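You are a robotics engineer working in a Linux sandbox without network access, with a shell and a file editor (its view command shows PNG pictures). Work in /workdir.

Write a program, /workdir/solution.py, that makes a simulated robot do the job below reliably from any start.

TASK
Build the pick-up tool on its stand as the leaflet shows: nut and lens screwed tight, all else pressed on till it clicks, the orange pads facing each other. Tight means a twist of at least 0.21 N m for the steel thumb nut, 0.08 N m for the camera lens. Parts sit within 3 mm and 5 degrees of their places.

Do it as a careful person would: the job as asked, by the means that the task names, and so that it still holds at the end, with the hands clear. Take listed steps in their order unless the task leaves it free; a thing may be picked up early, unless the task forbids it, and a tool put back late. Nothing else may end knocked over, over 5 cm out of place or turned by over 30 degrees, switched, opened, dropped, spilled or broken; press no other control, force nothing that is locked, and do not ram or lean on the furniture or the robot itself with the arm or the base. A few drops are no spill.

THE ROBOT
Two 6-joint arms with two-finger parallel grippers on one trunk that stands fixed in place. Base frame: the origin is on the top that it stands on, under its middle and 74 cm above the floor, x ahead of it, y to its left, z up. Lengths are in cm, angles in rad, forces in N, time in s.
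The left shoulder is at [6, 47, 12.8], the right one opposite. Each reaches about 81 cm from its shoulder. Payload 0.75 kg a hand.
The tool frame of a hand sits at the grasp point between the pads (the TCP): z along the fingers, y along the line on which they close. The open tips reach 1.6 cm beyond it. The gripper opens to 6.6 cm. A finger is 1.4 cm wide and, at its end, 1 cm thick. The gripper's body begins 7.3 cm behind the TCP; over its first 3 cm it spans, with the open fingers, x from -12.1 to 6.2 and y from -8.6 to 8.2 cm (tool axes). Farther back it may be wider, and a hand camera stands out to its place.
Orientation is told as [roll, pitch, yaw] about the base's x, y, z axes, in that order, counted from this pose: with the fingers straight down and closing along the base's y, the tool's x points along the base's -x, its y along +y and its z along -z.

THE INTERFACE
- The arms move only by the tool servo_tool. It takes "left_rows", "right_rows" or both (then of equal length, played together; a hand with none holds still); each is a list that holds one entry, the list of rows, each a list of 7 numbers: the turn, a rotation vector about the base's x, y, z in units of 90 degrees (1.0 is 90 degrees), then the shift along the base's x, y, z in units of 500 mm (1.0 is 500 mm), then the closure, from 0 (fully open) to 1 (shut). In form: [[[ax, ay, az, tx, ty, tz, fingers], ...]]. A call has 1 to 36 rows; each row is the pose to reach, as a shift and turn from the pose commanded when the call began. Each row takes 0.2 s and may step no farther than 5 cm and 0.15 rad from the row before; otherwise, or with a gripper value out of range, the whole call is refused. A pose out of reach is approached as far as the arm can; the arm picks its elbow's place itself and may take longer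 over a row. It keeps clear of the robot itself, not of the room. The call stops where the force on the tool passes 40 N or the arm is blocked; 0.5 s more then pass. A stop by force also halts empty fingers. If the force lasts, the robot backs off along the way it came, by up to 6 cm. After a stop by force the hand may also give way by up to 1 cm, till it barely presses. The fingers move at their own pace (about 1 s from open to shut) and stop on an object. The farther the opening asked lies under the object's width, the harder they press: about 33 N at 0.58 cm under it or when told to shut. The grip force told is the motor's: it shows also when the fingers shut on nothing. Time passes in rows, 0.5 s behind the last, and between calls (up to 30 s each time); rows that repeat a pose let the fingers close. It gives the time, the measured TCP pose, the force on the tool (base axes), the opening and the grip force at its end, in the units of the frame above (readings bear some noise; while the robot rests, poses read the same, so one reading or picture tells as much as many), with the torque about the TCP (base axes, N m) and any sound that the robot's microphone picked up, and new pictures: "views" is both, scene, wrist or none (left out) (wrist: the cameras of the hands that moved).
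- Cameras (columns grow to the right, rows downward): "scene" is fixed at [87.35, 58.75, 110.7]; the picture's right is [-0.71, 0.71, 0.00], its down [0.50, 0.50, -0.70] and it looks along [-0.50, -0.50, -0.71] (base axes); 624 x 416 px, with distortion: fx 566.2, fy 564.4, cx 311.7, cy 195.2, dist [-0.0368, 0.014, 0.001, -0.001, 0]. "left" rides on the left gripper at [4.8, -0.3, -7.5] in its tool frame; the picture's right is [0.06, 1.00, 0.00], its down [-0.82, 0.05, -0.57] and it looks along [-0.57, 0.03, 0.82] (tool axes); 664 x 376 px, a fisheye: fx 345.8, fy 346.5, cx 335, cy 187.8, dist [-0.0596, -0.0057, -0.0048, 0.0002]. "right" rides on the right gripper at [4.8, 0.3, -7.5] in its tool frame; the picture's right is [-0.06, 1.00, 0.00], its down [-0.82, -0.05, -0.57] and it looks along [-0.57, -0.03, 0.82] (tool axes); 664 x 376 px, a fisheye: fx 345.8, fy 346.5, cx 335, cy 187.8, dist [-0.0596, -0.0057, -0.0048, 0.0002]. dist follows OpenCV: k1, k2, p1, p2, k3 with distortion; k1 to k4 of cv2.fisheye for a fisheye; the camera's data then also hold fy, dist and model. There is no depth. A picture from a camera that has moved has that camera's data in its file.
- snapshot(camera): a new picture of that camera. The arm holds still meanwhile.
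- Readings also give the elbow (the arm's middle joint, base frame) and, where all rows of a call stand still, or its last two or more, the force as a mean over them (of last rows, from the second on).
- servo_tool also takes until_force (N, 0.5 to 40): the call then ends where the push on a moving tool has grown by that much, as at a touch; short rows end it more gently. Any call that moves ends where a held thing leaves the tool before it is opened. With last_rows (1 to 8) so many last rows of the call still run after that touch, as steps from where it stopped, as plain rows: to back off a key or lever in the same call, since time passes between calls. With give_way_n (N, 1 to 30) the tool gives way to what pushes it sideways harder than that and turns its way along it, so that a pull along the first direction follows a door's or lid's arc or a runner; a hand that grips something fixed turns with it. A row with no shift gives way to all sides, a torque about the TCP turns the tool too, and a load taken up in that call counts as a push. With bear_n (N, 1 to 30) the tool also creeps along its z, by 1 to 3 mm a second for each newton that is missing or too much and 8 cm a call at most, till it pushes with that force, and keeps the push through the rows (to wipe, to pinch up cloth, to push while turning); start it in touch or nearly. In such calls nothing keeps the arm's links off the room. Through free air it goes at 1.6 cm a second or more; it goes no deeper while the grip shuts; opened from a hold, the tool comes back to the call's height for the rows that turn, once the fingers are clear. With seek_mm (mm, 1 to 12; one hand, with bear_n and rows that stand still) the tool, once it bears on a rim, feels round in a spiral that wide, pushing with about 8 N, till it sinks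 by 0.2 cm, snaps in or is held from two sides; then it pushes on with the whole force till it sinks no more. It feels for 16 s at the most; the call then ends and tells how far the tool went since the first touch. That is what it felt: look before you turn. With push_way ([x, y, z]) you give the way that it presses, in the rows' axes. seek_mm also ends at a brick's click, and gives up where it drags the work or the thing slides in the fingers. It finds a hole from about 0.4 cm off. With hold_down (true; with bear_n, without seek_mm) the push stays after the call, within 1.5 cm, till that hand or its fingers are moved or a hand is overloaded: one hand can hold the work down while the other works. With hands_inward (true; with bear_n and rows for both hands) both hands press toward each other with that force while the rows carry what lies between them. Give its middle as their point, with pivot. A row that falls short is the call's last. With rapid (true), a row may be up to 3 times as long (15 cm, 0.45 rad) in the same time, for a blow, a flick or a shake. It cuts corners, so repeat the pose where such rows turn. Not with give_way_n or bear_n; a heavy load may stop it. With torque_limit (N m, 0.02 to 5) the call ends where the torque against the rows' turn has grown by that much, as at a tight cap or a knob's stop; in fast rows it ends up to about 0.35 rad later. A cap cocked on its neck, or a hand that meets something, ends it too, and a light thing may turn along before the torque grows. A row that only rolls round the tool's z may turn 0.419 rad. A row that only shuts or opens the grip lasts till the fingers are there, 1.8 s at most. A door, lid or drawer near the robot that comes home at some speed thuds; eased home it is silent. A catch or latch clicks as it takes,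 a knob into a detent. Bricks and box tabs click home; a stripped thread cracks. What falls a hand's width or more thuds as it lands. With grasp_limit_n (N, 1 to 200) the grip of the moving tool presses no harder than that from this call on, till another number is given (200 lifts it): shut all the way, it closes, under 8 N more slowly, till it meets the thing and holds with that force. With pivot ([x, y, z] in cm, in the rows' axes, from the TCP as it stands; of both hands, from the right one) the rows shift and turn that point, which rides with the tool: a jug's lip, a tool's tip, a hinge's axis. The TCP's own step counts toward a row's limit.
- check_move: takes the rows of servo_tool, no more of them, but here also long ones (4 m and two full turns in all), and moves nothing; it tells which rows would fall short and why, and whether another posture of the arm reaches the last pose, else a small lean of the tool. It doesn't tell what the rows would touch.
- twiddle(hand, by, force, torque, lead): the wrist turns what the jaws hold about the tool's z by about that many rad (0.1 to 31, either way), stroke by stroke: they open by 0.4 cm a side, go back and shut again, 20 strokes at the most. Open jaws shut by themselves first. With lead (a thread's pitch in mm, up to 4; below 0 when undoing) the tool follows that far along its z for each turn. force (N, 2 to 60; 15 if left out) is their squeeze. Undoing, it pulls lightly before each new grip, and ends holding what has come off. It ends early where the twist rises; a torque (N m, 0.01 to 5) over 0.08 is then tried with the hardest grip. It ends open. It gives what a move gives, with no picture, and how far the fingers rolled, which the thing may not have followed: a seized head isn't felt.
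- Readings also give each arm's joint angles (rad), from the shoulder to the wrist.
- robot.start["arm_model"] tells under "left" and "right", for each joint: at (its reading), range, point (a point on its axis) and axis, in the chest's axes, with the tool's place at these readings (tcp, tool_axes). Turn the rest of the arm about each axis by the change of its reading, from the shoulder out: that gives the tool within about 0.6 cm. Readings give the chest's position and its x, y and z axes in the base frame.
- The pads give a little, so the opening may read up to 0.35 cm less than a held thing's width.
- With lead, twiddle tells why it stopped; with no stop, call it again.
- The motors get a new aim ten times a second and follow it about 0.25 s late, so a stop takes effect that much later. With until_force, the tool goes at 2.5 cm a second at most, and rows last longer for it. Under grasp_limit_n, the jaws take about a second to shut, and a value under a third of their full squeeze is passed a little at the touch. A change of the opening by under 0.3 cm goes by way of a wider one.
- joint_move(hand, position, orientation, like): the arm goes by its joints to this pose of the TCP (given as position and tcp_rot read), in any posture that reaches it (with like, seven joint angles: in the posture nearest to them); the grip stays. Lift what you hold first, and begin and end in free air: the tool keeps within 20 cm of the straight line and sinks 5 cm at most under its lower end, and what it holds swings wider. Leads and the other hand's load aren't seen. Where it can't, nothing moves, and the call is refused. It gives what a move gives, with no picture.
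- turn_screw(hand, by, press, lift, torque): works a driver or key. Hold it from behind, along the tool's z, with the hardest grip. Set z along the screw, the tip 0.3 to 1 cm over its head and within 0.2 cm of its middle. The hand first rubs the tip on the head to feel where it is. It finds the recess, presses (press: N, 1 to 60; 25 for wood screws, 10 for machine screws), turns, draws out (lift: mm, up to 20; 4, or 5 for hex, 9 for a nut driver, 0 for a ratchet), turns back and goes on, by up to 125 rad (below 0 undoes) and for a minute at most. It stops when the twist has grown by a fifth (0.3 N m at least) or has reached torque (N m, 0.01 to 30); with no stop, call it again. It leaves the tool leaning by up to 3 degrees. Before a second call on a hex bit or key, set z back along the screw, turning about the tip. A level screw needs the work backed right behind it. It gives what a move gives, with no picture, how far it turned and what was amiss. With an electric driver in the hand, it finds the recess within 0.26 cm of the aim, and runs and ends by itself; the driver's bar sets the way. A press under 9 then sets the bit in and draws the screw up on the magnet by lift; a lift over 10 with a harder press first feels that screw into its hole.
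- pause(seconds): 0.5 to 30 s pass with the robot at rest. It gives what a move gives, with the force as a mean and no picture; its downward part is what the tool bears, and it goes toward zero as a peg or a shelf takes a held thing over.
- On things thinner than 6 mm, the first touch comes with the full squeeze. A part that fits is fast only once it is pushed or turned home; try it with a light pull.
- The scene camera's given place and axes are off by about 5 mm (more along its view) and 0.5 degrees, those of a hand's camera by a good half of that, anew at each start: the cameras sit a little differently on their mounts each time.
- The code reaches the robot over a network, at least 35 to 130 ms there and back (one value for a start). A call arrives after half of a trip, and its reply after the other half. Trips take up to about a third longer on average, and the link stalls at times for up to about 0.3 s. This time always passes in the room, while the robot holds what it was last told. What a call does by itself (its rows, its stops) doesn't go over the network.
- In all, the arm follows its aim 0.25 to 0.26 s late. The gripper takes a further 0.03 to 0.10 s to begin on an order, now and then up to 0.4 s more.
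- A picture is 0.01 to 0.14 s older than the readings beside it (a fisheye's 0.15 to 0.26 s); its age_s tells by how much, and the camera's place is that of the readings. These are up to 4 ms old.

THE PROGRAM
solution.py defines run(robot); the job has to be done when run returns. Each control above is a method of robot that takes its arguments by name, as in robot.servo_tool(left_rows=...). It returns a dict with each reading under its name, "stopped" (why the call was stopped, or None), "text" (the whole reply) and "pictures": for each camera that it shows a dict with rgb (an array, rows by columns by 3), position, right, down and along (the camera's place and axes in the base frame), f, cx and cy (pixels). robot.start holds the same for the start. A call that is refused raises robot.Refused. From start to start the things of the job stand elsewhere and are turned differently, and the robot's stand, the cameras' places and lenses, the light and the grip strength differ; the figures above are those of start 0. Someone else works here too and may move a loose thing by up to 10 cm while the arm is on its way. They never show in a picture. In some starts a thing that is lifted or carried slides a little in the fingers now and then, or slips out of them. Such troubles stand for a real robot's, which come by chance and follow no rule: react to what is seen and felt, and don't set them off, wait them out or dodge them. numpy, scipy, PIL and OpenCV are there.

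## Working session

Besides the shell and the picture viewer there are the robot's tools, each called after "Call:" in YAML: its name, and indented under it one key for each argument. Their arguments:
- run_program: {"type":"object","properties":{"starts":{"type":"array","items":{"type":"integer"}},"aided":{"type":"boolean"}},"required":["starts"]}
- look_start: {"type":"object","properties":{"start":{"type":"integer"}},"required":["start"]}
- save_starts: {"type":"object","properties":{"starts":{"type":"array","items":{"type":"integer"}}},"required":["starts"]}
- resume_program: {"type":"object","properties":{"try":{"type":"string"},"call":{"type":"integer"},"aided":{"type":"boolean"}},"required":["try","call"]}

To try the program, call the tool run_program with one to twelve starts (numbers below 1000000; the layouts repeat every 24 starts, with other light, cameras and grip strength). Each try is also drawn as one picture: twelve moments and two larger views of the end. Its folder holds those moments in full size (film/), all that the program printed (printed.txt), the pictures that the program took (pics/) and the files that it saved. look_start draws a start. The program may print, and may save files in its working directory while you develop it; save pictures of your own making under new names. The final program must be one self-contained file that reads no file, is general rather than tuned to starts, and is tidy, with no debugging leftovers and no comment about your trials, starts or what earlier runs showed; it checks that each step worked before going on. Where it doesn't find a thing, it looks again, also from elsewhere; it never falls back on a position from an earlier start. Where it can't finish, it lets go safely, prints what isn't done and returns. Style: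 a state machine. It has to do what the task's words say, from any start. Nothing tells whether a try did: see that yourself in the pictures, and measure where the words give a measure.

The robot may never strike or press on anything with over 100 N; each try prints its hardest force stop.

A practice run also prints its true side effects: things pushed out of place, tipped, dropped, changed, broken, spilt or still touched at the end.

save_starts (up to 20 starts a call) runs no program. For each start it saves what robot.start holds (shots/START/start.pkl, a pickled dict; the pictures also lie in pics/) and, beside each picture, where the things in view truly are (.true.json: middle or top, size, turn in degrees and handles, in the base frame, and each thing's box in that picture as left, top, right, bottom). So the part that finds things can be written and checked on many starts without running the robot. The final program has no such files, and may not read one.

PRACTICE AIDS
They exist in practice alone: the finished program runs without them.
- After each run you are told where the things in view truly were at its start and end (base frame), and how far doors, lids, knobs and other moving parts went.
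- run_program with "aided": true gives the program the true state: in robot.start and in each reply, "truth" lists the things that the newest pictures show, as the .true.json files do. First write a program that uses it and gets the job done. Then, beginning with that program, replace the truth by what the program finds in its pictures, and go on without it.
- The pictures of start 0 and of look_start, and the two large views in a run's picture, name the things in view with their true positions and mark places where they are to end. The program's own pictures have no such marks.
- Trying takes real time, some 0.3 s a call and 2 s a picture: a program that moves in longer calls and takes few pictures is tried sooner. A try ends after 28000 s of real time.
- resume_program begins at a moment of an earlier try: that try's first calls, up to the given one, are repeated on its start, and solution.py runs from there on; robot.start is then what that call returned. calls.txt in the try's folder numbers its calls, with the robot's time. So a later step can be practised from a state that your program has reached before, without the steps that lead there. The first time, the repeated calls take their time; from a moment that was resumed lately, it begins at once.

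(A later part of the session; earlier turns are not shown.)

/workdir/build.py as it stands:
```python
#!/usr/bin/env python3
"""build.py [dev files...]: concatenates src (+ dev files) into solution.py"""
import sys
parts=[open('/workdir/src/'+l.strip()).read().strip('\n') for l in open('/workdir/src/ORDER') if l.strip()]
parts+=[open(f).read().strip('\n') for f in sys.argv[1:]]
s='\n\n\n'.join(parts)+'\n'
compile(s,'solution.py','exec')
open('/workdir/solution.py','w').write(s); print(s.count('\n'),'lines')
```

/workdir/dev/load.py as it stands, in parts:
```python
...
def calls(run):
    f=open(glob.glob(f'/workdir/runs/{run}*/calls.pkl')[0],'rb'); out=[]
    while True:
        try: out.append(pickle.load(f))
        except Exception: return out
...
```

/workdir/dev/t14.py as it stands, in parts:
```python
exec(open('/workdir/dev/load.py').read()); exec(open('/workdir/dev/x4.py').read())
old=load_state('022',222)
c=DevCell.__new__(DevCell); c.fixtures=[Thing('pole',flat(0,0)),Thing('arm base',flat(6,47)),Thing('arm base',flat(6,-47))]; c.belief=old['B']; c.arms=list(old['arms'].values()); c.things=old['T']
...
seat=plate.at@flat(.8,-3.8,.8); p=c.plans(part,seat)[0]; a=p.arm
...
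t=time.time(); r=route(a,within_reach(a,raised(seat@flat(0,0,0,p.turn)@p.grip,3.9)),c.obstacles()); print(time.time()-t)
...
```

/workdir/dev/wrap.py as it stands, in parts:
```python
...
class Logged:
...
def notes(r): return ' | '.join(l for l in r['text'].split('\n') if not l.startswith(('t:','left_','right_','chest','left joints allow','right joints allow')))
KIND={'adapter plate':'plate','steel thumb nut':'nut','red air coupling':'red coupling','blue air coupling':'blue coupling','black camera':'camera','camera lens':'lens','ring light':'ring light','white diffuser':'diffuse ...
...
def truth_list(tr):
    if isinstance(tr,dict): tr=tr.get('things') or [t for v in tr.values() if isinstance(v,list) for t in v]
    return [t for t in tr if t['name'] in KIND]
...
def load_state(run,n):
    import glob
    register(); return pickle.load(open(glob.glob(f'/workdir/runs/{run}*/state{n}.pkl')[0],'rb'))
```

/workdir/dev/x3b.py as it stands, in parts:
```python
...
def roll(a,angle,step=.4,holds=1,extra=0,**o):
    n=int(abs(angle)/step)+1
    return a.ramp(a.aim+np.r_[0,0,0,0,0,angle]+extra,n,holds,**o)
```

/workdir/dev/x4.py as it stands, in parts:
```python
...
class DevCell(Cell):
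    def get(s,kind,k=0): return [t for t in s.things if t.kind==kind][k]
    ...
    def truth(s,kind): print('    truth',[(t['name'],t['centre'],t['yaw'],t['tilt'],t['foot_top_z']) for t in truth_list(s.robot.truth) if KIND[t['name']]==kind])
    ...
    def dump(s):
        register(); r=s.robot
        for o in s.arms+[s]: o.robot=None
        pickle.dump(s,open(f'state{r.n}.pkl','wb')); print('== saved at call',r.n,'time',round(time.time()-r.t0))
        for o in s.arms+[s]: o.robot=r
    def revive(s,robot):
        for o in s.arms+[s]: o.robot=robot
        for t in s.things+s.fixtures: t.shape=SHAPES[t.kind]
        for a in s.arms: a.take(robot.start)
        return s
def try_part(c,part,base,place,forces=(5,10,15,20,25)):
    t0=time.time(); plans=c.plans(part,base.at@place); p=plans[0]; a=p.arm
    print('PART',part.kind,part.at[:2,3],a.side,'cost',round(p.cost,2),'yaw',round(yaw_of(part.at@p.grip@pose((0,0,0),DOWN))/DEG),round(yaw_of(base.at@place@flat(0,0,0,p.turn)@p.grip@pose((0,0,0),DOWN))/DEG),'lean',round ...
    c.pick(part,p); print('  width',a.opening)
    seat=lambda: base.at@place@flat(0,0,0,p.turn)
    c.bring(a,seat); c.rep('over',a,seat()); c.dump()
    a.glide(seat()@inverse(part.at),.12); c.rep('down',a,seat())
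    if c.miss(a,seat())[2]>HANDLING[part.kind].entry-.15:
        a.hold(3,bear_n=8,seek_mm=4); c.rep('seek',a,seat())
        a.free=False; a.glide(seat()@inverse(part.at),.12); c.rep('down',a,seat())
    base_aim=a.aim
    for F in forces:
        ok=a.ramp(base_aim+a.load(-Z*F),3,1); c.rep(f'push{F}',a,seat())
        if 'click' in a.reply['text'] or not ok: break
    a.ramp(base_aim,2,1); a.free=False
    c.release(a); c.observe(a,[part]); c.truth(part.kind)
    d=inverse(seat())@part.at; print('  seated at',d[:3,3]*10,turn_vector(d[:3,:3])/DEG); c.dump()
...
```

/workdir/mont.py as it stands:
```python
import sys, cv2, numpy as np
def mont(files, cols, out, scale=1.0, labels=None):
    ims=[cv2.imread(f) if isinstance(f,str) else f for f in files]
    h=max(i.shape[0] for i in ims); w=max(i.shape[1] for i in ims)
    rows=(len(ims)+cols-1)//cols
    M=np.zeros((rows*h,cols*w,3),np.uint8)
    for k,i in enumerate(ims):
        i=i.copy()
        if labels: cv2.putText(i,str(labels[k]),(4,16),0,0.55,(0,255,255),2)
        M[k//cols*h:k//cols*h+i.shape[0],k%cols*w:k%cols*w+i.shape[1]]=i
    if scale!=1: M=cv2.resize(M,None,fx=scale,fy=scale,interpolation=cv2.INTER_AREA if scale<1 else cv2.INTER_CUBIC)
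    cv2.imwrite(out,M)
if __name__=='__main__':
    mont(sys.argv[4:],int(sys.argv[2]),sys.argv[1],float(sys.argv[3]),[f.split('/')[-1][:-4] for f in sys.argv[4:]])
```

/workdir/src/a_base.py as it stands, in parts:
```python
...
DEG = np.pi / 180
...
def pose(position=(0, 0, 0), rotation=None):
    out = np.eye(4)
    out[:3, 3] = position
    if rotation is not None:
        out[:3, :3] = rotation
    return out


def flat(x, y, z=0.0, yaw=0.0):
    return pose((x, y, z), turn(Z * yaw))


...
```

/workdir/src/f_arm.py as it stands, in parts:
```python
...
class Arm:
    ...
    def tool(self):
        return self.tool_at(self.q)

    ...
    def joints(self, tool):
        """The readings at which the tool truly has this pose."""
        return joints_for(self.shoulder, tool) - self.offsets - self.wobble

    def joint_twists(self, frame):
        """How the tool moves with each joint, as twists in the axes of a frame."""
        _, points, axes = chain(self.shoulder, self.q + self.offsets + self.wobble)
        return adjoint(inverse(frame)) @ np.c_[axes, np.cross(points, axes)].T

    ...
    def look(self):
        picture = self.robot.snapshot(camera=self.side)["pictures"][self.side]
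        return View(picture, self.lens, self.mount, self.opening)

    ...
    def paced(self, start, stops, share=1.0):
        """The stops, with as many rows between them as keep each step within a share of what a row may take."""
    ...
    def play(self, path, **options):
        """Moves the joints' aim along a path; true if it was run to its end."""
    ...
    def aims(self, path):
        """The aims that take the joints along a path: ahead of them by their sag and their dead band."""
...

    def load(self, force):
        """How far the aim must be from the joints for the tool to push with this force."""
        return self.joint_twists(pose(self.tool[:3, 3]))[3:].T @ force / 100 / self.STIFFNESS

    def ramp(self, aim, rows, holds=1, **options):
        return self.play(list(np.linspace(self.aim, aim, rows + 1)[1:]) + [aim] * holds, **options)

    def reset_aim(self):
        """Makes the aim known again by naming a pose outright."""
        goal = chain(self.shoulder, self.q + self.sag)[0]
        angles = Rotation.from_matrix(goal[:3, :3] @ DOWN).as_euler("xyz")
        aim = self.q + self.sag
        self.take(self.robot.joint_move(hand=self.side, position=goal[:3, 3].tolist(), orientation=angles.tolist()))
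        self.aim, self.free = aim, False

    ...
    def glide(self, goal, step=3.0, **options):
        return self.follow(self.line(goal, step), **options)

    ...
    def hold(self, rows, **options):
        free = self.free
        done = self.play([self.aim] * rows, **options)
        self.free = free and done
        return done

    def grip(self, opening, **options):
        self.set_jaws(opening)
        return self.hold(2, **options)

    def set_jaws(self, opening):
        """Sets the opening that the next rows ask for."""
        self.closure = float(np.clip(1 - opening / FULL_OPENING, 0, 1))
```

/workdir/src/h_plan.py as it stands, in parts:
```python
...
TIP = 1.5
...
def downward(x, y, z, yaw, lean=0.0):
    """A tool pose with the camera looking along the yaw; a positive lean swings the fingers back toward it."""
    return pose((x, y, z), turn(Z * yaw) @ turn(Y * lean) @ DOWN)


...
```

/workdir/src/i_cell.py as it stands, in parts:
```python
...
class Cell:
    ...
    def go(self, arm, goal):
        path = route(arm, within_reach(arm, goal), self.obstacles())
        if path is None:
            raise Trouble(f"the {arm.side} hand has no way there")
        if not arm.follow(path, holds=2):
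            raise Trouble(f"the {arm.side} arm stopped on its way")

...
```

```bash
cd /workdir && cut -c1-220 runs/026_start2/printed.txt | head -70
```

```text
  see 252 stan:0.42 plat:0.79 diff:0.67 grip:0.61 lens:0.57 nut:0.58 
PART blue coupling [28.12 16.09] left cost 3.99 yaw -35 1 lean 0 plan time 1.0
  see 254 blue:0.75 
  see 256 diff:0.78 blue:0.59 
  width 1.28
  see 261 blue:0.59 stan:0.56 plat:0.76 nut:0.50 fing:0.70 
  see 263 blue:0.63 stan:0.63 plat:0.74 rest:0.47 nut:0.66 fing:0.66 
  over #264 t=388.0 [-1.6 -0.  13.9 -0.1  0.4  0.2] F [ 1.1 -7.9  0.8] lag [ -4 -31   3  -4  -9   9] w 1.28 
== saved at call 264 time 35
  down #265 t=391.3 [ 0.1  0.2  5.9 -0.2 -0.5  0. ] F [  1.7 -14.    7.1] lag [ -8 -21   4   4 -14   7] w 1.28 
  push5 #266 t=392.6 [-0.1  0.1  5.2  0.  -0.7 -0.2] F [  1.  -10.1   9.8] lag [-7 -6 -1  1 -1  4] w 1.28 
  push10 #267 t=394.0 [-0.1  0.   4.8  0.3 -0.7 -0.4] F [ 1.1 -7.  10.6] lag [-5  5  3 -4  2  3] w 1.28 
  push15 #268 t=395.4 [-0.1 -0.   3.8  0.3 -0.6 -0.4] F [ 0.1  5.6 13.7] lag [-4 13 11 -5  2  4] w 1.28 
  push20 #269 t=396.8 [-0.1 -0.1 -0.1  0.3 -0.3 -0.5] F [ 1.2 -9.7 17.8] lag [-4 16 17 -5  4  2] w 1.28 heard: snap
  push25 #270 t=398.2 [ 0.1  0.1 -1.   0.3 -0.3 -0.5] F [  1.8 -10.5  20. ] lag [-4 25 23 -6  6  2] w 1.28 
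  see 274 stan:0.63 plat:0.68 rest:0.43 vacu:0.65 nut:0.72 fing:0.64 blue:0.65 
    truth [('blue air coupling', [8.9, -6.9, 6.4], 165.0, 0, [5.1, 7.6])]
  seated at [ 0.24  0.11 -0.14] [ 0.36 -0.25 -0.5 ]
== saved at call 274 time 54
PART red coupling [ 36.84 -11.65] right cost 4.93 yaw 176 -29 lean 12 plan time 1.4
  see 277 vacu:0.79 red :0.69 
  see 279 red :0.69 
  width 1.31
  see 285 red :0.64 stan:0.63 plat:0.59 diff:0.82 grip:0.68 nut:0.72 
  see 287 red :0.66 stan:0.18 plat:0.75 diff:0.80 grip:0.67 nut:0.87 
  over #288 t=439.8 [-0.5  0.6 14.4 -0.1 -0.2 -0.1] F [-1.1  0.2  3. ] lag [ -9 -10   3   6  -9 -10] w 1.31 
== saved at call 288 time 92
  down #289 t=443.3 [-0.1  0.1  4.6  0.6  0.2  0. ] F [-0.3  2.3 11.6] lag [-6  2  1  0 -9 -4] w 1.31 
  push5 #290 t=444.6 [-0.3  0.2  4.   0.7  0.1  0.1] F [-1.   0.9 14.5] lag [ -6  10   6 -17  -4  -2] w 1.31 
  push10 #291 t=446.0 [-0.2  0.   0.1  0.6 -0.7  1. ] F [-2.7  3.5 13.8] lag [-13  12   9 -21   6   3] w 1.31 heard: snap
  push15 #292 t=447.4 [-0.1  0.1  0.1  0.6 -1.   1.4] F [-3.1  2.5 17.6] lag [-16  22  14 -28  10   4] w 1.31 
  push20 #293 t=448.8 [ 0.2  0.6 -0.4  0.5 -1.9  2.2] F [-4.3 -0.6 19.4] lag [-22  29  22 -26  12   4] w 1.31 
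  push25 #294 t=450.1 [ 1.1  2.3 -4.9 -0.1 -2.3  2.3] F [-3.4  8.  20.6] lag [-22  28  28 -26  14   2] w 1.31 
  see 298 stan:0.25 plat:0.57 diff:0.82 grip:0.69 nut:0.71 red :0.62 
    truth [('red air coupling', [8.8, -3.6, 6.4], -91.0, 3, [5.1, 7.7])]
  seated at [ 0.33  0.77 -1.52] [-0.41  0.32  0.53]
== saved at call 298 time 111
PART vacuum block [24.93 -1.99] right cost 3.41 yaw 92 91 lean 0 plan time 0.2
  see 300 plat:0.69 diff:0.75 lens:0.60 vacu:0.66 nut:0.83 red :0.74 
  see 302 plat:0.74 diff:0.64 lens:0.61 vacu:0.65 
  width 1.7
  see 307 vacu:0.57 stan:0.00 plat:0.66 grip:0.65 blue:0.08 
  see 309 vacu:0.57 stan:0.03 plat:0.64 grip:0.62 
  over #310 t=480.5 [-0.1 -0.6  8.4  0.1  0.6  0.4] F [1.2 2.7 1.4] lag [ 5 -6 -5  0  1  2] w 1.7 
== saved at call 310 time 133
  down #311 t=482.9 [ 0.5 -0.1  1.6  0.   0.1  0. ] F [0.1 1.9 2.7] lag [-6 -5 -1  8 -5 -8] w 1.7 
  push5 #312 t=484.2 [ 0.8 -0.1 -0.4 -0.2 -0.2 -0.1] F [ 0.4 -0.1  2.5] lag [-3  0  1  2  5 -4] w 1.7 heard: snap
  push10 #313 t=485.6 [ 0.8 -0.1 -0.5 -0.2 -0.2 -0.1] F [ 0.7  0.2 10.2] lag [-3  7  6  1  6 -4] w 1.7 
  push15 #314 t=487.0 [ 0.8 -0.  -0.5 -0.2 -0.2 -0.1] F [ 0.4  2.  16.1] lag [-3 13 12  1  6 -4] w 1.7 
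  push20 #315 t=488.4 [ 0.8  0.1 -0.5 -0.2 -0.3 -0.1] F [-1.3 -1.6 18.7] lag [-2 20 18 -1  5 -2] w 1.7 
  push25 #316 t=489.8 [ 0.9  0.1 -0.5 -0.3 -0.3 -0.1] F [-0.1  5.8 26.1] lag [-2 28 23 -3  8 -2] w 1.7 
  see 320 stan:0.21 plat:0.70 grip:0.66 vacu:0.69 
    truth [('vacuum block', [16.1, -12.2, 8.2], 91.0, 0, [5.1, 11.2])]
  seated at [ 0.58 -0.44 -0.52] [-0.23 -0.5  -0.05]
== saved at call 320 time 148
PART gripper body [  0.83 -15.68] right cost 4.08 yaw 165 91 lean 0 plan time 0.1
  see 322 plat:0.84 grip:0.66 red :0.81 blue:0.83 
  see 324 plat:0.83 grip:0.59 blue:0.83 
  width 2.55
  see 329 grip:0.46 stan:0.23 plat:0.60 vacu:0.58 nut:0.00 red :0.00 blue:0.00 
  see 331 grip:0.44 stan:0.19 plat:0.61 vacu:0.56 nut:0.88 red :0.87 blue:0.00 
  over #332 t=521.5 [ 1.3  1.3 11.   0.  -0.4 -0.1] F [0.  0.2 2.2] lag [ -6 -11   2   1  -6   1] w 2.55 
== saved at call 332 time 172
  down #333 t=524.3 [-0.7 -1.4  5.8 -0.2  0.2 -0.1] F [-0.7 -2.9 13.7] lag [ -4   3   6  -3 -18   6] w 2.55 
  seek #334 t=527.4 [ 1.4 -0.2 -0.1 -1.3  0.2 -0.1] F [ 0.1  0.2 -0.1] lag [0 0 0 0 0 0] w 2.55 the right tool went since the first touch: [-0.1, 0.12, -0.59] | heard: snap | stopped in row 3 (right hand): it sank and be
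  down #335 t=528.3 [ 1.1 -0.3 -0.1 -0.7  0.3 -0.2] F [ -0.5  -5.3 -13.4] lag [ -7  -5 -15  -2  15  -3] w 2.55 
  push5 #336 t=529.7 [ 0.9 -0.2 -0.1 -0.5  0.2 -0.2] F [-2.4 -5.3 -5.6] lag [-6 -1 -6 -4 10 -1] w 2.55 
  push10 #337 t=531.1 [ 0.9 -0.1 -0.1 -0.5  0.2 -0.2] F [-1.6  1.4  0.5] lag [-7  5  0 -4  9 -2] w 2.55 
  push15 #338 t=532.5 [ 0.9 -0.1 -0.1 -0.5  0.2 -0.2] F [-1.8 -2.4  2.9] lag [-7 12  6 -4  9 -2] w 2.55 
  push20 #339 t=533.8 [ 0.8 -0.1 -0.2 -0.2  0.1 -0.2] F [-2.2 -3.4  9.1] lag [-7 16 15 -4  5 -1] w 2.55 
```

```bash
cd /workdir
python3 - <<'EOF'
s=open('src/f_arm.py').read()
s=s.replace('''    def load(self, force):
        """How far the aim must be from the joints for the tool to push with this force."""
        return self.joint_twists(pose(self.tool[:3, 3]))[3:].T @ force / 100 / self.STIFFNESS
''','''    def load(self, force, point):
        """How far the aim must be from the joints for the hand to push down with this force at a point."""
        return -self.joint_twists(pose(point))[5] * force / 100 / self.STIFFNESS
''')
s=s.replace("        return self.hold(2, **options)\n","        return self.hold(1, **options)\n")
s=s.replace('''    def reset_aim(self):''','''    def roll(self, angle, rows=1, holds=0, **options):
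        return self.ramp(self.aim + np.r_[np.zeros(5), angle], rows, holds, **options)

    def reset_aim(self):''')
open('src/f_arm.py','w').write(s)
s=open('dev/x4.py').read()
s=s.replace("a.load(-Z*F)","a.load(F,seat()[:3,3])").replace("'click' in","'snap' in")
s=s.replace("    base_aim=a.aim\n    for F in forces:","    base_aim=a.aim\n    for F in forces if 'snap' not in a.reply['text'] else ():")
open('dev/x4.py','w').write(s)
EOF
cat > dev/x3a.py <<'EOF'
def run(robot):
    robot=Logged(robot,366); c=load_state('026',367).revive(robot)
    cam=c.get('camera'); lens=c.get('lens')
    try_part(c,lens,cam,flat(0,0,4.17),forces=()); c.truth('red coupling')
    a=c.arms[0]; seat=cam.at@flat(0,0,4.17)
    a.set_jaws(5.0); c.go(a,downward(*seat[:2,3],seat[2,3]+5,30*DEG)); a.glide(downward(*seat[:2,3],seat[2,3]+.95+TIP,30*DEG),.25)
    base=a.aim.copy(); c.dump()
    for i in range(14):
        a.grip(0,grasp_limit_n=12); a.ramp(a.aim+a.load(3,seat[:3,3]),1,0); q0=a.q[5]
        ok=a.roll(3.0,torque_limit=.08); print('roll',a.reply['t'],round(a.q[5]-q0,2),a.tool[:3,3],((a.aim-a.q)*1e3).round(1),a.opening,a.reply['left_torque'],notes(a.reply))
        a.ramp(np.r_[base[:5],a.q[5]],1,0); a.grip(5.0); a.look(); c.truth('lens'); a.ramp(np.r_[a.aim[:5],base[5]],1,0)
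        if not ok and i>1: break
    c.dump()
EOF
python3 build.py dev/wrap.py dev/x4.py dev/x3a.py
```

```text
1186 lines
```

Call:
resume_program:
  try: "026_start2"
  call: 366
  aided: true

```text
start 2: the program ran to its end; ended at 708 s after 68 calls; force stops 0; side effects: none; picture: runs/027_start2/film.png
truly, at the start (base frame, cm): adapter plate middle [4.2, 18.1, 1.2], turned -98.0 degrees; steel thumb nut middle [34.8, -1.5, 1.0], turned 118.0 degrees; red air coupling middle [36.9, -11.4, 1.3], turned 116.0 degrees; blue air coupling middle [27.9, 16.1, 1.3], turned 130.0 degrees; black camera middle [41.3, 19.1, 2.5], turned -55.0 degrees; camera lens middle [27.8, 5.3, 1.8], turned -47.0 degrees; ring light middle [16.6, 23.7, 0.8], turned -102.0 degrees; white diffuser middle [19.2, 13.9, 0.6], turned -22.0 degrees; gripper body middle [1.0, -15.8, 2.0], turned 166.0 degrees; vacuum block middle [24.9, -1.9, 3.1], turned 93.0 degrees; gripper finger middle [25.2, -39.0, 2.2], turned 92.0 degrees; suction cup middle [9.3, -34.0, 1.0], turned -90.0 degrees; gripper finger middle [12.2, -22.7, 2.2], turned -109.0 degrees; suction cup middle [36.0, -40.1, 1.0], turned 149.0 degrees; leaflet middle [50.8, -7.9, 13.3], turned -88.0 degrees; finger rest middle [14.2, -31.0, 0.7], turned -90.0 degrees
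truly, at the end (base frame, cm): adapter plate middle [12.6, -6.0, 5.5], turned -88.0 degrees; steel thumb nut middle [12.7, -6.0, 7.6], turned 177.0 degrees; red air coupling middle [8.8, -3.6, 6.4], turned -92.0 degrees; blue air coupling middle [8.9, -6.9, 6.4], turned 164.0 degrees; black camera middle [12.5, 0.6, 7.7], turned -177.0 degrees; camera lens middle [12.5, 0.5, 11.5], turned -22.0 degrees; ring light middle [16.6, 23.7, 0.8], turned -102.0 degrees; white diffuser middle [19.2, 13.9, 0.6], turned -22.0 degrees; gripper body middle [11.0, -12.3, 7.2], turned 92.0 degrees; vacuum block middle [16.1, -12.2, 8.2], turned 92.0 degrees; gripper finger middle [25.2, -39.0, 2.2], turned 92.0 degrees; suction cup middle [9.3, -34.0, 1.0], turned -90.0 degrees; gripper finger middle [12.2, -22.7, 2.2], turned -109.0 degrees; suction cup middle [36.0, -40.1, 1.0], turned 149.0 degrees; finger rest middle [14.2, -31.0, 0.7], turned -90.0 degrees; leaflet middle [50.8, -7.9, 13.3], turned -88.0 degrees
PART lens [27.88  5.18] left cost 2.59 yaw -32 -15 lean 0 plan time 0.4
  see 368 lens:0.48 
  see 370 lens:0.47 
  width 3.76
  see 375 lens:0.35 stan:0.11 plat:0.63 diff:0.70 grip:0.51 came:0.64 nut:0.70 red :0.73 blue:0.83 
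  see 377 lens:0.35 stan:0.00 plat:0.61 ring:0.55 diff:0.74 grip:0.53 came:0.62 nut:0.60 red :0.70 blue:0.85 
  over #378 t=624.6 [ 3.  -0.5 13.7 -0.3  0.1  0.1] F [ 1.  -1.4  4.1] lag [-5 -9  0  4 -1 -8] w 3.73 
== saved at call 378 time 23
  down #379 t=627.8 [ 0.1 -0.1  6.2 -0.3  0.   0.2] F [ 0.7 -2.3 14.3] lag [ -4  -2  11  -6 -15  -1] w 3.73 
  see 383 stan:0.00 plat:0.70 diff:0.63 grip:0.54 came:0.70 lens:0.44 nut:0.60 red :0.74 blue:0.82 
    truth [('camera lens', [12.5, 0.6, 11.6], -28.0, 0, [9.8, 13.4])]
  seated at [ 0.05 -0.13  6.3 ] [-0.14 -0.31  0.22]
== saved at call 383 time 33
    truth [('red air coupling', [8.8, -3.6, 6.4], -92.0, 2, [5.1, 7.7])]
== saved at call 385 time 37
roll 645.9 2.98 [12.54  0.66 11.57] [ 1.9 -3.5 -1.  -0.1  3.5 15.9] 3.81 [-0.05, 0.02, 0.16] 
    truth [('camera lens', [12.5, 0.6, 11.5], 161.0, 0, [9.7, 13.3])]
roll 655.6 2.99 [12.49  0.62 11.4 ] [ 1.6 -7.9  0.1  3.6  3.8  9.8] 3.8 [0.12, -0.08, 0.11] 
    truth [('camera lens', [12.5, 0.6, 11.5], -10.0, 0, [9.7, 13.3])]
roll 665.4 2.98 [12.49  0.65 11.25] [ 2.2 -8.5 -4.   2.   7.9 16.6] 3.83 [0.14, -0.08, 0.12] 
    truth [('camera lens', [12.5, 0.6, 11.5], 180.0, 0, [9.7, 13.3])]
roll 676.1 2.98 [12.57  0.72 11.18] [  2.2 -11.3  -1.7  -2.9   1.7  17.8] 3.81 [0.03, -0.06, 0.21] heard: snap
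    truth [('camera lens', [12.5, 0.6, 11.4], 7.0, 0, [9.6, 13.2])]
roll 686.8 2.98 [12.61  0.71 11.19] [  1.  -10.   -3.7  -1.9   5.   17.3] 3.84 [-0.08, -0.23, 0.28] heard: snap
    truth [('camera lens', [12.5, 0.6, 11.4], -164.0, 0, [9.6, 13.2])]
roll 697.0 2.98 [12.56  0.67 11.19] [ 2.6 -9.9 -3.9 -2.5  6.8 16.1] 3.77 [-0.24, -0.15, 0.29] heard: snap
    truth [('camera lens', [12.5, 0.5, 11.3], 29.0, 0, [9.5, 13.1])]
roll 705.1 1.09 [12.44  0.71 11.18] [0. 0. 0. 0. 0. 0.] 3.82 [0.14, -0.04, -0.3] stopped in row 4 (left hand): the torque grew by the amount asked; the commanded pose is now the measured one
    truth [('camera lens', [12.5, 0.5, 11.5], -22.0, 0, [9.7, 13.3])]
== saved at call 434 time 135
```

```bash
cd /workdir && python3 -c "
exec(open('dev/load.py').read())
C=calls('027')
for n,name,kw,r in C:
    if n<378: continue
    if r.get('truth') and r.get('pictures'): print(n,[(KIND[t['name']][:4],t['centre'],t['yaw'],t['tilt'],t['foot_top_z']) for t in truth_list(r['truth']) if KIND[t['name']] in('camera','plate','lens')])
    elif notes(r).strip(): print(n,name,r.get('left_wrist_force'),notes(r))
"; ls runs/027_start2/pics | tail -4
```

```text
383 [('plat', [12.6, -6.0, 5.5], -88.0, 0, [4.3, 6.7]), ('came', [12.5, 0.6, 7.6], -179.0, 0, [5.1, 10.1]), ('lens', [12.5, 0.6, 11.6], -28.0, 0, [9.8, 13.4])]
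391 [('plat', [12.6, -6.0, 5.5], -88.0, 0, [4.3, 6.7]), ('came', [12.5, 0.6, 7.6], -179.0, 0, [5.1, 10.1]), ('lens', [12.5, 0.6, 11.5], 161.0, 0, [9.7, 13.3])]
393 servo_tool [-0.8, 6.4, 0.7] heard: pop
398 [('plat', [12.6, -6.0, 5.5], -88.0, 0, [4.3, 6.7]), ('came', [12.5, 0.6, 7.6], -178.0, 0, [5.1, 10.1]), ('lens', [12.5, 0.6, 11.5], -10.0, 0, [9.7, 13.3])]
405 [('plat', [12.6, -6.0, 5.5], -88.0, 0, [4.3, 6.7]), ('came', [12.5, 0.6, 7.6], -178.0, 0, [5.1, 10.1]), ('lens', [12.5, 0.6, 11.5], 180.0, 0, [9.7, 13.3])]
409 servo_tool [0.5, -2.2, 3.6] heard: snap
411 servo_tool [-1.2, 7.0, -1.0] heard: pop
412 [('plat', [12.6, -6.0, 5.5], -88.0, 0, [4.3, 6.7]), ('came', [12.5, 0.6, 7.6], -180.0, 0, [5.1, 10.1]), ('lens', [12.5, 0.6, 11.4], 7.0, 0, [9.6, 13.2])]
416 servo_tool [-0.1, -1.5, 3.7] heard: snap
418 servo_tool [-0.6, -2.8, 0.8] heard: pop
419 [('plat', [12.6, -6.0, 5.5], -88.0, 0, [4.3, 6.7]), ('came', [12.5, 0.6, 7.6], -179.0, 0, [5.1, 10.1]), ('lens', [12.5, 0.6, 11.4], -164.0, 0, [9.6, 13.2])]
423 servo_tool [-0.5, 1.9, 1.1] heard: snap
424 servo_tool [1.7, -5.7, 1.2] heard: pop
426 [('plat', [12.6, -6.0, 5.5], -88.0, 0, [4.3, 6.7]), ('came', [12.5, 0.5, 7.6], -179.0, 0, [5.1, 10.1]), ('lens', [12.5, 0.5, 11.3], 29.0, 0, [9.5, 13.1])]
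427 servo_tool [0.4, -0.9, 0.7] heard: snap
428 servo_tool [-0.6, 2.2, -0.3] heard: pop
430 servo_tool [0.7, -0.4, 0.3] stopped in row 4 (left hand): the torque grew by the amount asked; the commanded pose is now the measured one
433 [('plat', [12.6, -6.0, 5.5], -88.0, 0, [4.3, 6.7]), ('came', [12.5, 0.6, 7.7], -177.0, 0, [5.2, 10.2]), ('lens', [12.5, 0.5, 11.5], -22.0, 0, [9.7, 13.3])]
487_left.json
487_left.png
494_left.json
494_left.png
```

View /workdir/runs/027_start2/film.png

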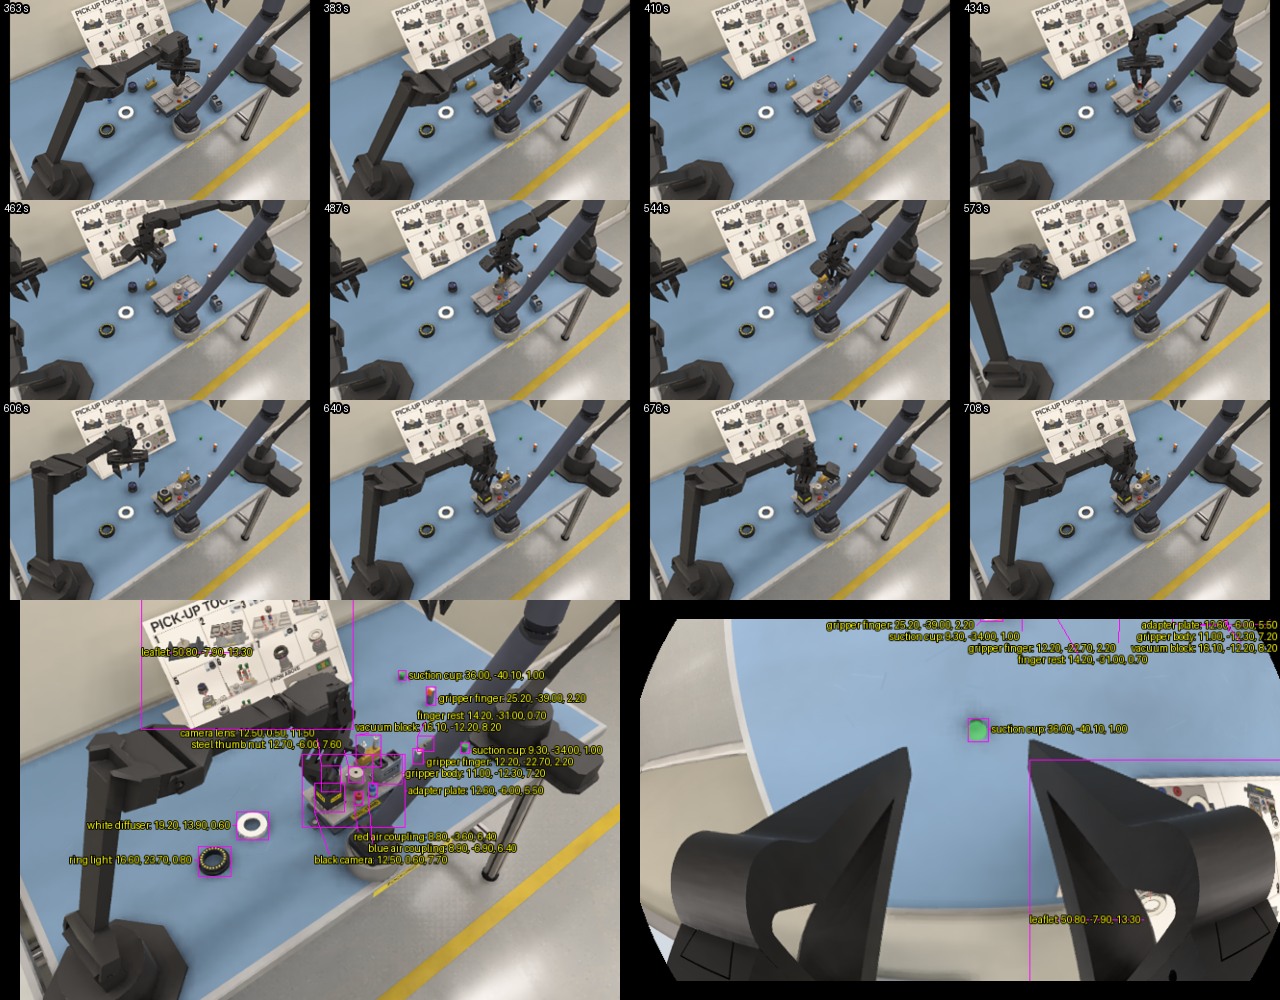

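```bash
cd /workdir && python3 -c "
exec(open('dev/load.py').read())
C=calls('027')
for n,name,kw,r in C:
    if n in (409,430): print({k:v for k,v in r.items() if not k.startswith(('left','right','chest','text','truth'))})
"
cat > dev/x3a.py <<'EOF'
def run(robot):
    robot=Logged(robot,385); c=load_state('027',385).revive(robot)
    cam=c.get('camera'); lens=c.get('lens')
    a=c.arms[0]; seat=cam.at@flat(0,0,4.17)
    start=downward(*seat[:2,3],seat[2,3]+1.45+TIP,30*DEG)
    def p(tag): 
        if tag=='roll' or notes(a.reply).strip(): print(' ',tag,robot.n,a.reply['t'],(a.tool-start)[:3,3]*10,((a.aim-a.q)*1e3).round(1),a.opening,a.reply['left_torque'],notes(a.reply))
    a.glide(start,.2); stops=0
    for i in range(14):
        base=a.aim.copy(); q=a.q.copy(); print('stroke',i,(a.tool-start)[:3,3]*10)
        a.grip(0,grasp_limit_n=12); p('close'); a.ramp(a.aim+a.load(4,seat[:3,3]),1,0); p('load'); q0=a.q[5]
        ok=a.roll(3.0,torque_limit=.08); p('roll')
        if not ok: a.ramp(np.r_[base[:5],a.q[5]]+a.load(4,seat[:3,3]),1,0); p('restore'); stops+=1
        a.grip(5.0); p('open'); a.free=False; a.lead[1]=.012
        if i>3: a.look(); c.truth('lens'); c.truth('camera')
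        path=a.paced(a.q,[a.joints(start)]); aims=a.aims([a.joints(start)]); a.play([np.r_[aims[-1][:5],a.aim[5]],aims[-1],aims[-1]]); a.free=True; p('back')
        if stops>1: break
    c.dump()
EOF
python3 build.py dev/wrap.py dev/x4.py dev/x3a.py
```

```text
{'stopped': None, 't': 676.1, 'heard': 'snap', 'pictures': {}}
{'stopped': 'stopped in row 4 (left hand): the torque grew by the amount asked; the commanded pose is now the measured one', 't': 705.1, 'stopped in row 4 (left hand)': 'the torque grew by the amount asked; the commanded pose is now the measured one', 'pictures': {}}
1191 lines
```

Call:
resume_program:
  try: "027_start2"
  call: 385
  aided: true

```text
start 2: the program ran to its end; ended at 713 s after 47 calls; force stops 0; side effects: none; picture: runs/028_start2/film.png
truly, at the start (base frame, cm): adapter plate middle [4.2, 18.1, 1.2], turned -98.0 degrees; steel thumb nut middle [34.8, -1.5, 1.0], turned 118.0 degrees; red air coupling middle [36.9, -11.4, 1.3], turned 116.0 degrees; blue air coupling middle [27.9, 16.1, 1.3], turned 130.0 degrees; black camera middle [41.3, 19.1, 2.5], turned -55.0 degrees; camera lens middle [27.8, 5.3, 1.8], turned -47.0 degrees; ring light middle [16.6, 23.7, 0.8], turned -102.0 degrees; white diffuser middle [19.2, 13.9, 0.6], turned -22.0 degrees; gripper body middle [1.0, -15.8, 2.0], turned 166.0 degrees; vacuum block middle [24.9, -1.9, 3.1], turned 93.0 degrees; gripper finger middle [25.2, -39.0, 2.2], turned 92.0 degrees; suction cup middle [9.3, -34.0, 1.0], turned -90.0 degrees; gripper finger middle [12.2, -22.7, 2.2], turned -109.0 degrees; suction cup middle [36.0, -40.1, 1.0], turned 149.0 degrees; leaflet middle [50.8, -7.9, 13.3], turned -88.0 degrees; finger rest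 middle [14.2, -31.0, 0.7], turned -90.0 degrees
truly, at the end (base frame, cm): adapter plate middle [12.6, -6.0, 5.5], turned -88.0 degrees; steel thumb nut middle [12.7, -6.0, 7.6], turned 177.0 degrees; red air coupling middle [8.8, -3.6, 6.4], turned -92.0 degrees; blue air coupling middle [8.9, -6.9, 6.4], turned 164.0 degrees; black camera middle [12.5, 0.6, 7.7], turned -177.0 degrees; camera lens middle [12.5, 0.6, 11.5], turned -24.0 degrees; ring light middle [16.6, 23.7, 0.8], turned -102.0 degrees; white diffuser middle [19.2, 13.9, 0.6], turned -22.0 degrees; gripper body middle [11.0, -12.3, 7.2], turned 92.0 degrees; vacuum block middle [16.1, -12.2, 8.2], turned 92.0 degrees; gripper finger middle [25.2, -39.0, 2.2], turned 92.0 degrees; suction cup middle [9.3, -34.0, 1.0], turned -90.0 degrees; gripper finger middle [12.2, -22.7, 2.2], turned -109.0 degrees; suction cup middle [36.0, -40.1, 1.0], turned 149.0 degrees; finger rest middle [14.2, -31.0, 0.7], turned -90.0 degrees; leaflet middle [50.8, -7.9, 13.3], turned -88.0 degrees
stroke 0 [ 0.22  2.94 -1.99]
  roll 389 647.2 [ 0.17  0.53 -1.14] [ 3.5 -4.8 -6.3  0.8  5.8 15.5] 3.79 [0.13, 0.06, 0.18] 
stroke 1 [ 0.58  1.02 -1.67]
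  roll 394 655.5 [ 0.47  0.13 -1.76] [  0.9 -11.6  -3.2  -0.8  -0.9  10.3] 3.83 [-0.23, 0.0, 0.14] 
stroke 2 [-0.15  0.12 -3.74]
  roll 399 665.0 [ 1.09  1.9  -4.06] [ -3.8 -18.8  -8.   -5.1   2.2  13.4] 3.79 [-0.23, -0.08, 0.13] 
stroke 3 [-1.85 -0.34 -0.68]
  roll 404 674.3 [ 0.58  0.33 -1.16] [ -2.8 -12.1  -3.9  -2.9  -1.1  11.8] 3.78 [0.02, -0.02, 0.14] 
stroke 4 [-0.75  0.13 -1.35]
  roll 409 683.7 [-0.05 -0.18 -1.73] [ -3.2 -13.7  -1.   -2.7   0.7  16.9] 3.84 [0.05, -0.03, 0.13] 
    truth [('camera lens', [12.5, 0.6, 11.5], -162.0, 0, [9.7, 13.3])]
    truth [('black camera', [12.5, 0.6, 7.7], -179.0, 0, [5.2, 10.2])]
stroke 5 [-2.33  0.76 -2.01]
  roll 415 693.3 [ 1.49  0.91 -2.65] [ -3.3 -15.4  -3.5  -6.4   2.1  16.9] 3.79 [0.15, -0.09, 0.11] 
    truth [('camera lens', [12.4, 0.6, 11.5], 28.0, 0, [9.7, 13.3])]
    truth [('black camera', [12.4, 0.6, 7.7], -179.0, 0, [5.2, 10.2])]
stroke 6 [-1.42  1.84 -2.39]
  roll 421 701.7 [-1.92  1.54 -2.72] [0. 0. 0. 0. 0. 0.] 3.83 [0.11, -0.03, -0.32] stopped in row 5 (left hand): the torque grew by the amount asked; the commanded pose is now the measured one
    truth [('camera lens', [12.5, 0.6, 11.5], -22.0, 0, [9.7, 13.3])]
    truth [('black camera', [12.5, 0.6, 7.7], -177.0, 0, [5.2, 10.2])]
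stroke 7 [2.46 0.79 7.61]
  roll 428 709.6 [ 1.33 -1.39  3.94] [0. 0. 0. 0. 0. 0.] 3.83 [-0.13, 0.0, -0.26] stopped in row 4 (left hand): the torque grew by the amount asked; the commanded pose is now the measured one
    truth [('camera lens', [12.5, 0.6, 11.5], -24.0, 0, [9.7, 13.3])]
    truth [('black camera', [12.5, 0.6, 7.7], -177.0, 0, [5.2, 10.2])]
== saved at call 432 time 91
```

```bash
cd /workdir && cut -c1-200 runs/028_start2/printed.txt | head -24
```

```text
stroke 0 [ 0.22  2.94 -1.99]
  roll 389 647.2 [ 0.17  0.53 -1.14] [ 3.5 -4.8 -6.3  0.8  5.8 15.5] 3.79 [0.13, 0.06, 0.18] 
stroke 1 [ 0.58  1.02 -1.67]
  roll 394 655.5 [ 0.47  0.13 -1.76] [  0.9 -11.6  -3.2  -0.8  -0.9  10.3] 3.83 [-0.23, 0.0, 0.14] 
stroke 2 [-0.15  0.12 -3.74]
  roll 399 665.0 [ 1.09  1.9  -4.06] [ -3.8 -18.8  -8.   -5.1   2.2  13.4] 3.79 [-0.23, -0.08, 0.13] 
stroke 3 [-1.85 -0.34 -0.68]
  roll 404 674.3 [ 0.58  0.33 -1.16] [ -2.8 -12.1  -3.9  -2.9  -1.1  11.8] 3.78 [0.02, -0.02, 0.14] 
stroke 4 [-0.75  0.13 -1.35]
  roll 409 683.7 [-0.05 -0.18 -1.73] [ -3.2 -13.7  -1.   -2.7   0.7  16.9] 3.84 [0.05, -0.03, 0.13] 
    truth [('camera lens', [12.5, 0.6, 11.5], -162.0, 0, [9.7, 13.3])]
    truth [('black camera', [12.5, 0.6, 7.7], -179.0, 0, [5.2, 10.2])]
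stroke 5 [-2.33  0.76 -2.01]
  roll 415 693.3 [ 1.49  0.91 -2.65] [ -3.3 -15.4  -3.5  -6.4   2.1  16.9] 3.79 [0.15, -0.09, 0.11] 
    truth [('camera lens', [12.4, 0.6, 11.5], 28.0, 0, [9.7, 13.3])]
    truth [('black camera', [12.4, 0.6, 7.7], -179.0, 0, [5.2, 10.2])]
stroke 6 [-1.42  1.84 -2.39]
  roll 421 701.7 [-1.92  1.54 -2.72] [0. 0. 0. 0. 0. 0.] 3.83 [0.11, -0.03, -0.32] stopped in row 5 (left hand): the torque grew by the amount asked; the commanded pose is now the measured one
    truth [('camera lens', [12.5, 0.6, 11.5], -22.0, 0, [9.7, 13.3])]
    truth [('black camera', [12.5, 0.6, 7.7], -177.0, 0, [5.2, 10.2])]
stroke 7 [2.46 0.79 7.61]
  roll 428 709.6 [ 1.33 -1.39  3.94] [0. 0. 0. 0. 0. 0.] 3.83 [-0.13, 0.0, -0.26] stopped in row 4 (left hand): the torque grew by the amount asked; the commanded pose is now the measured one
    truth [('camera lens', [12.5, 0.6, 11.5], -24.0, 0, [9.7, 13.3])]
    truth [('black camera', [12.5, 0.6, 7.7], -177.0, 0, [5.2, 10.2])]
```

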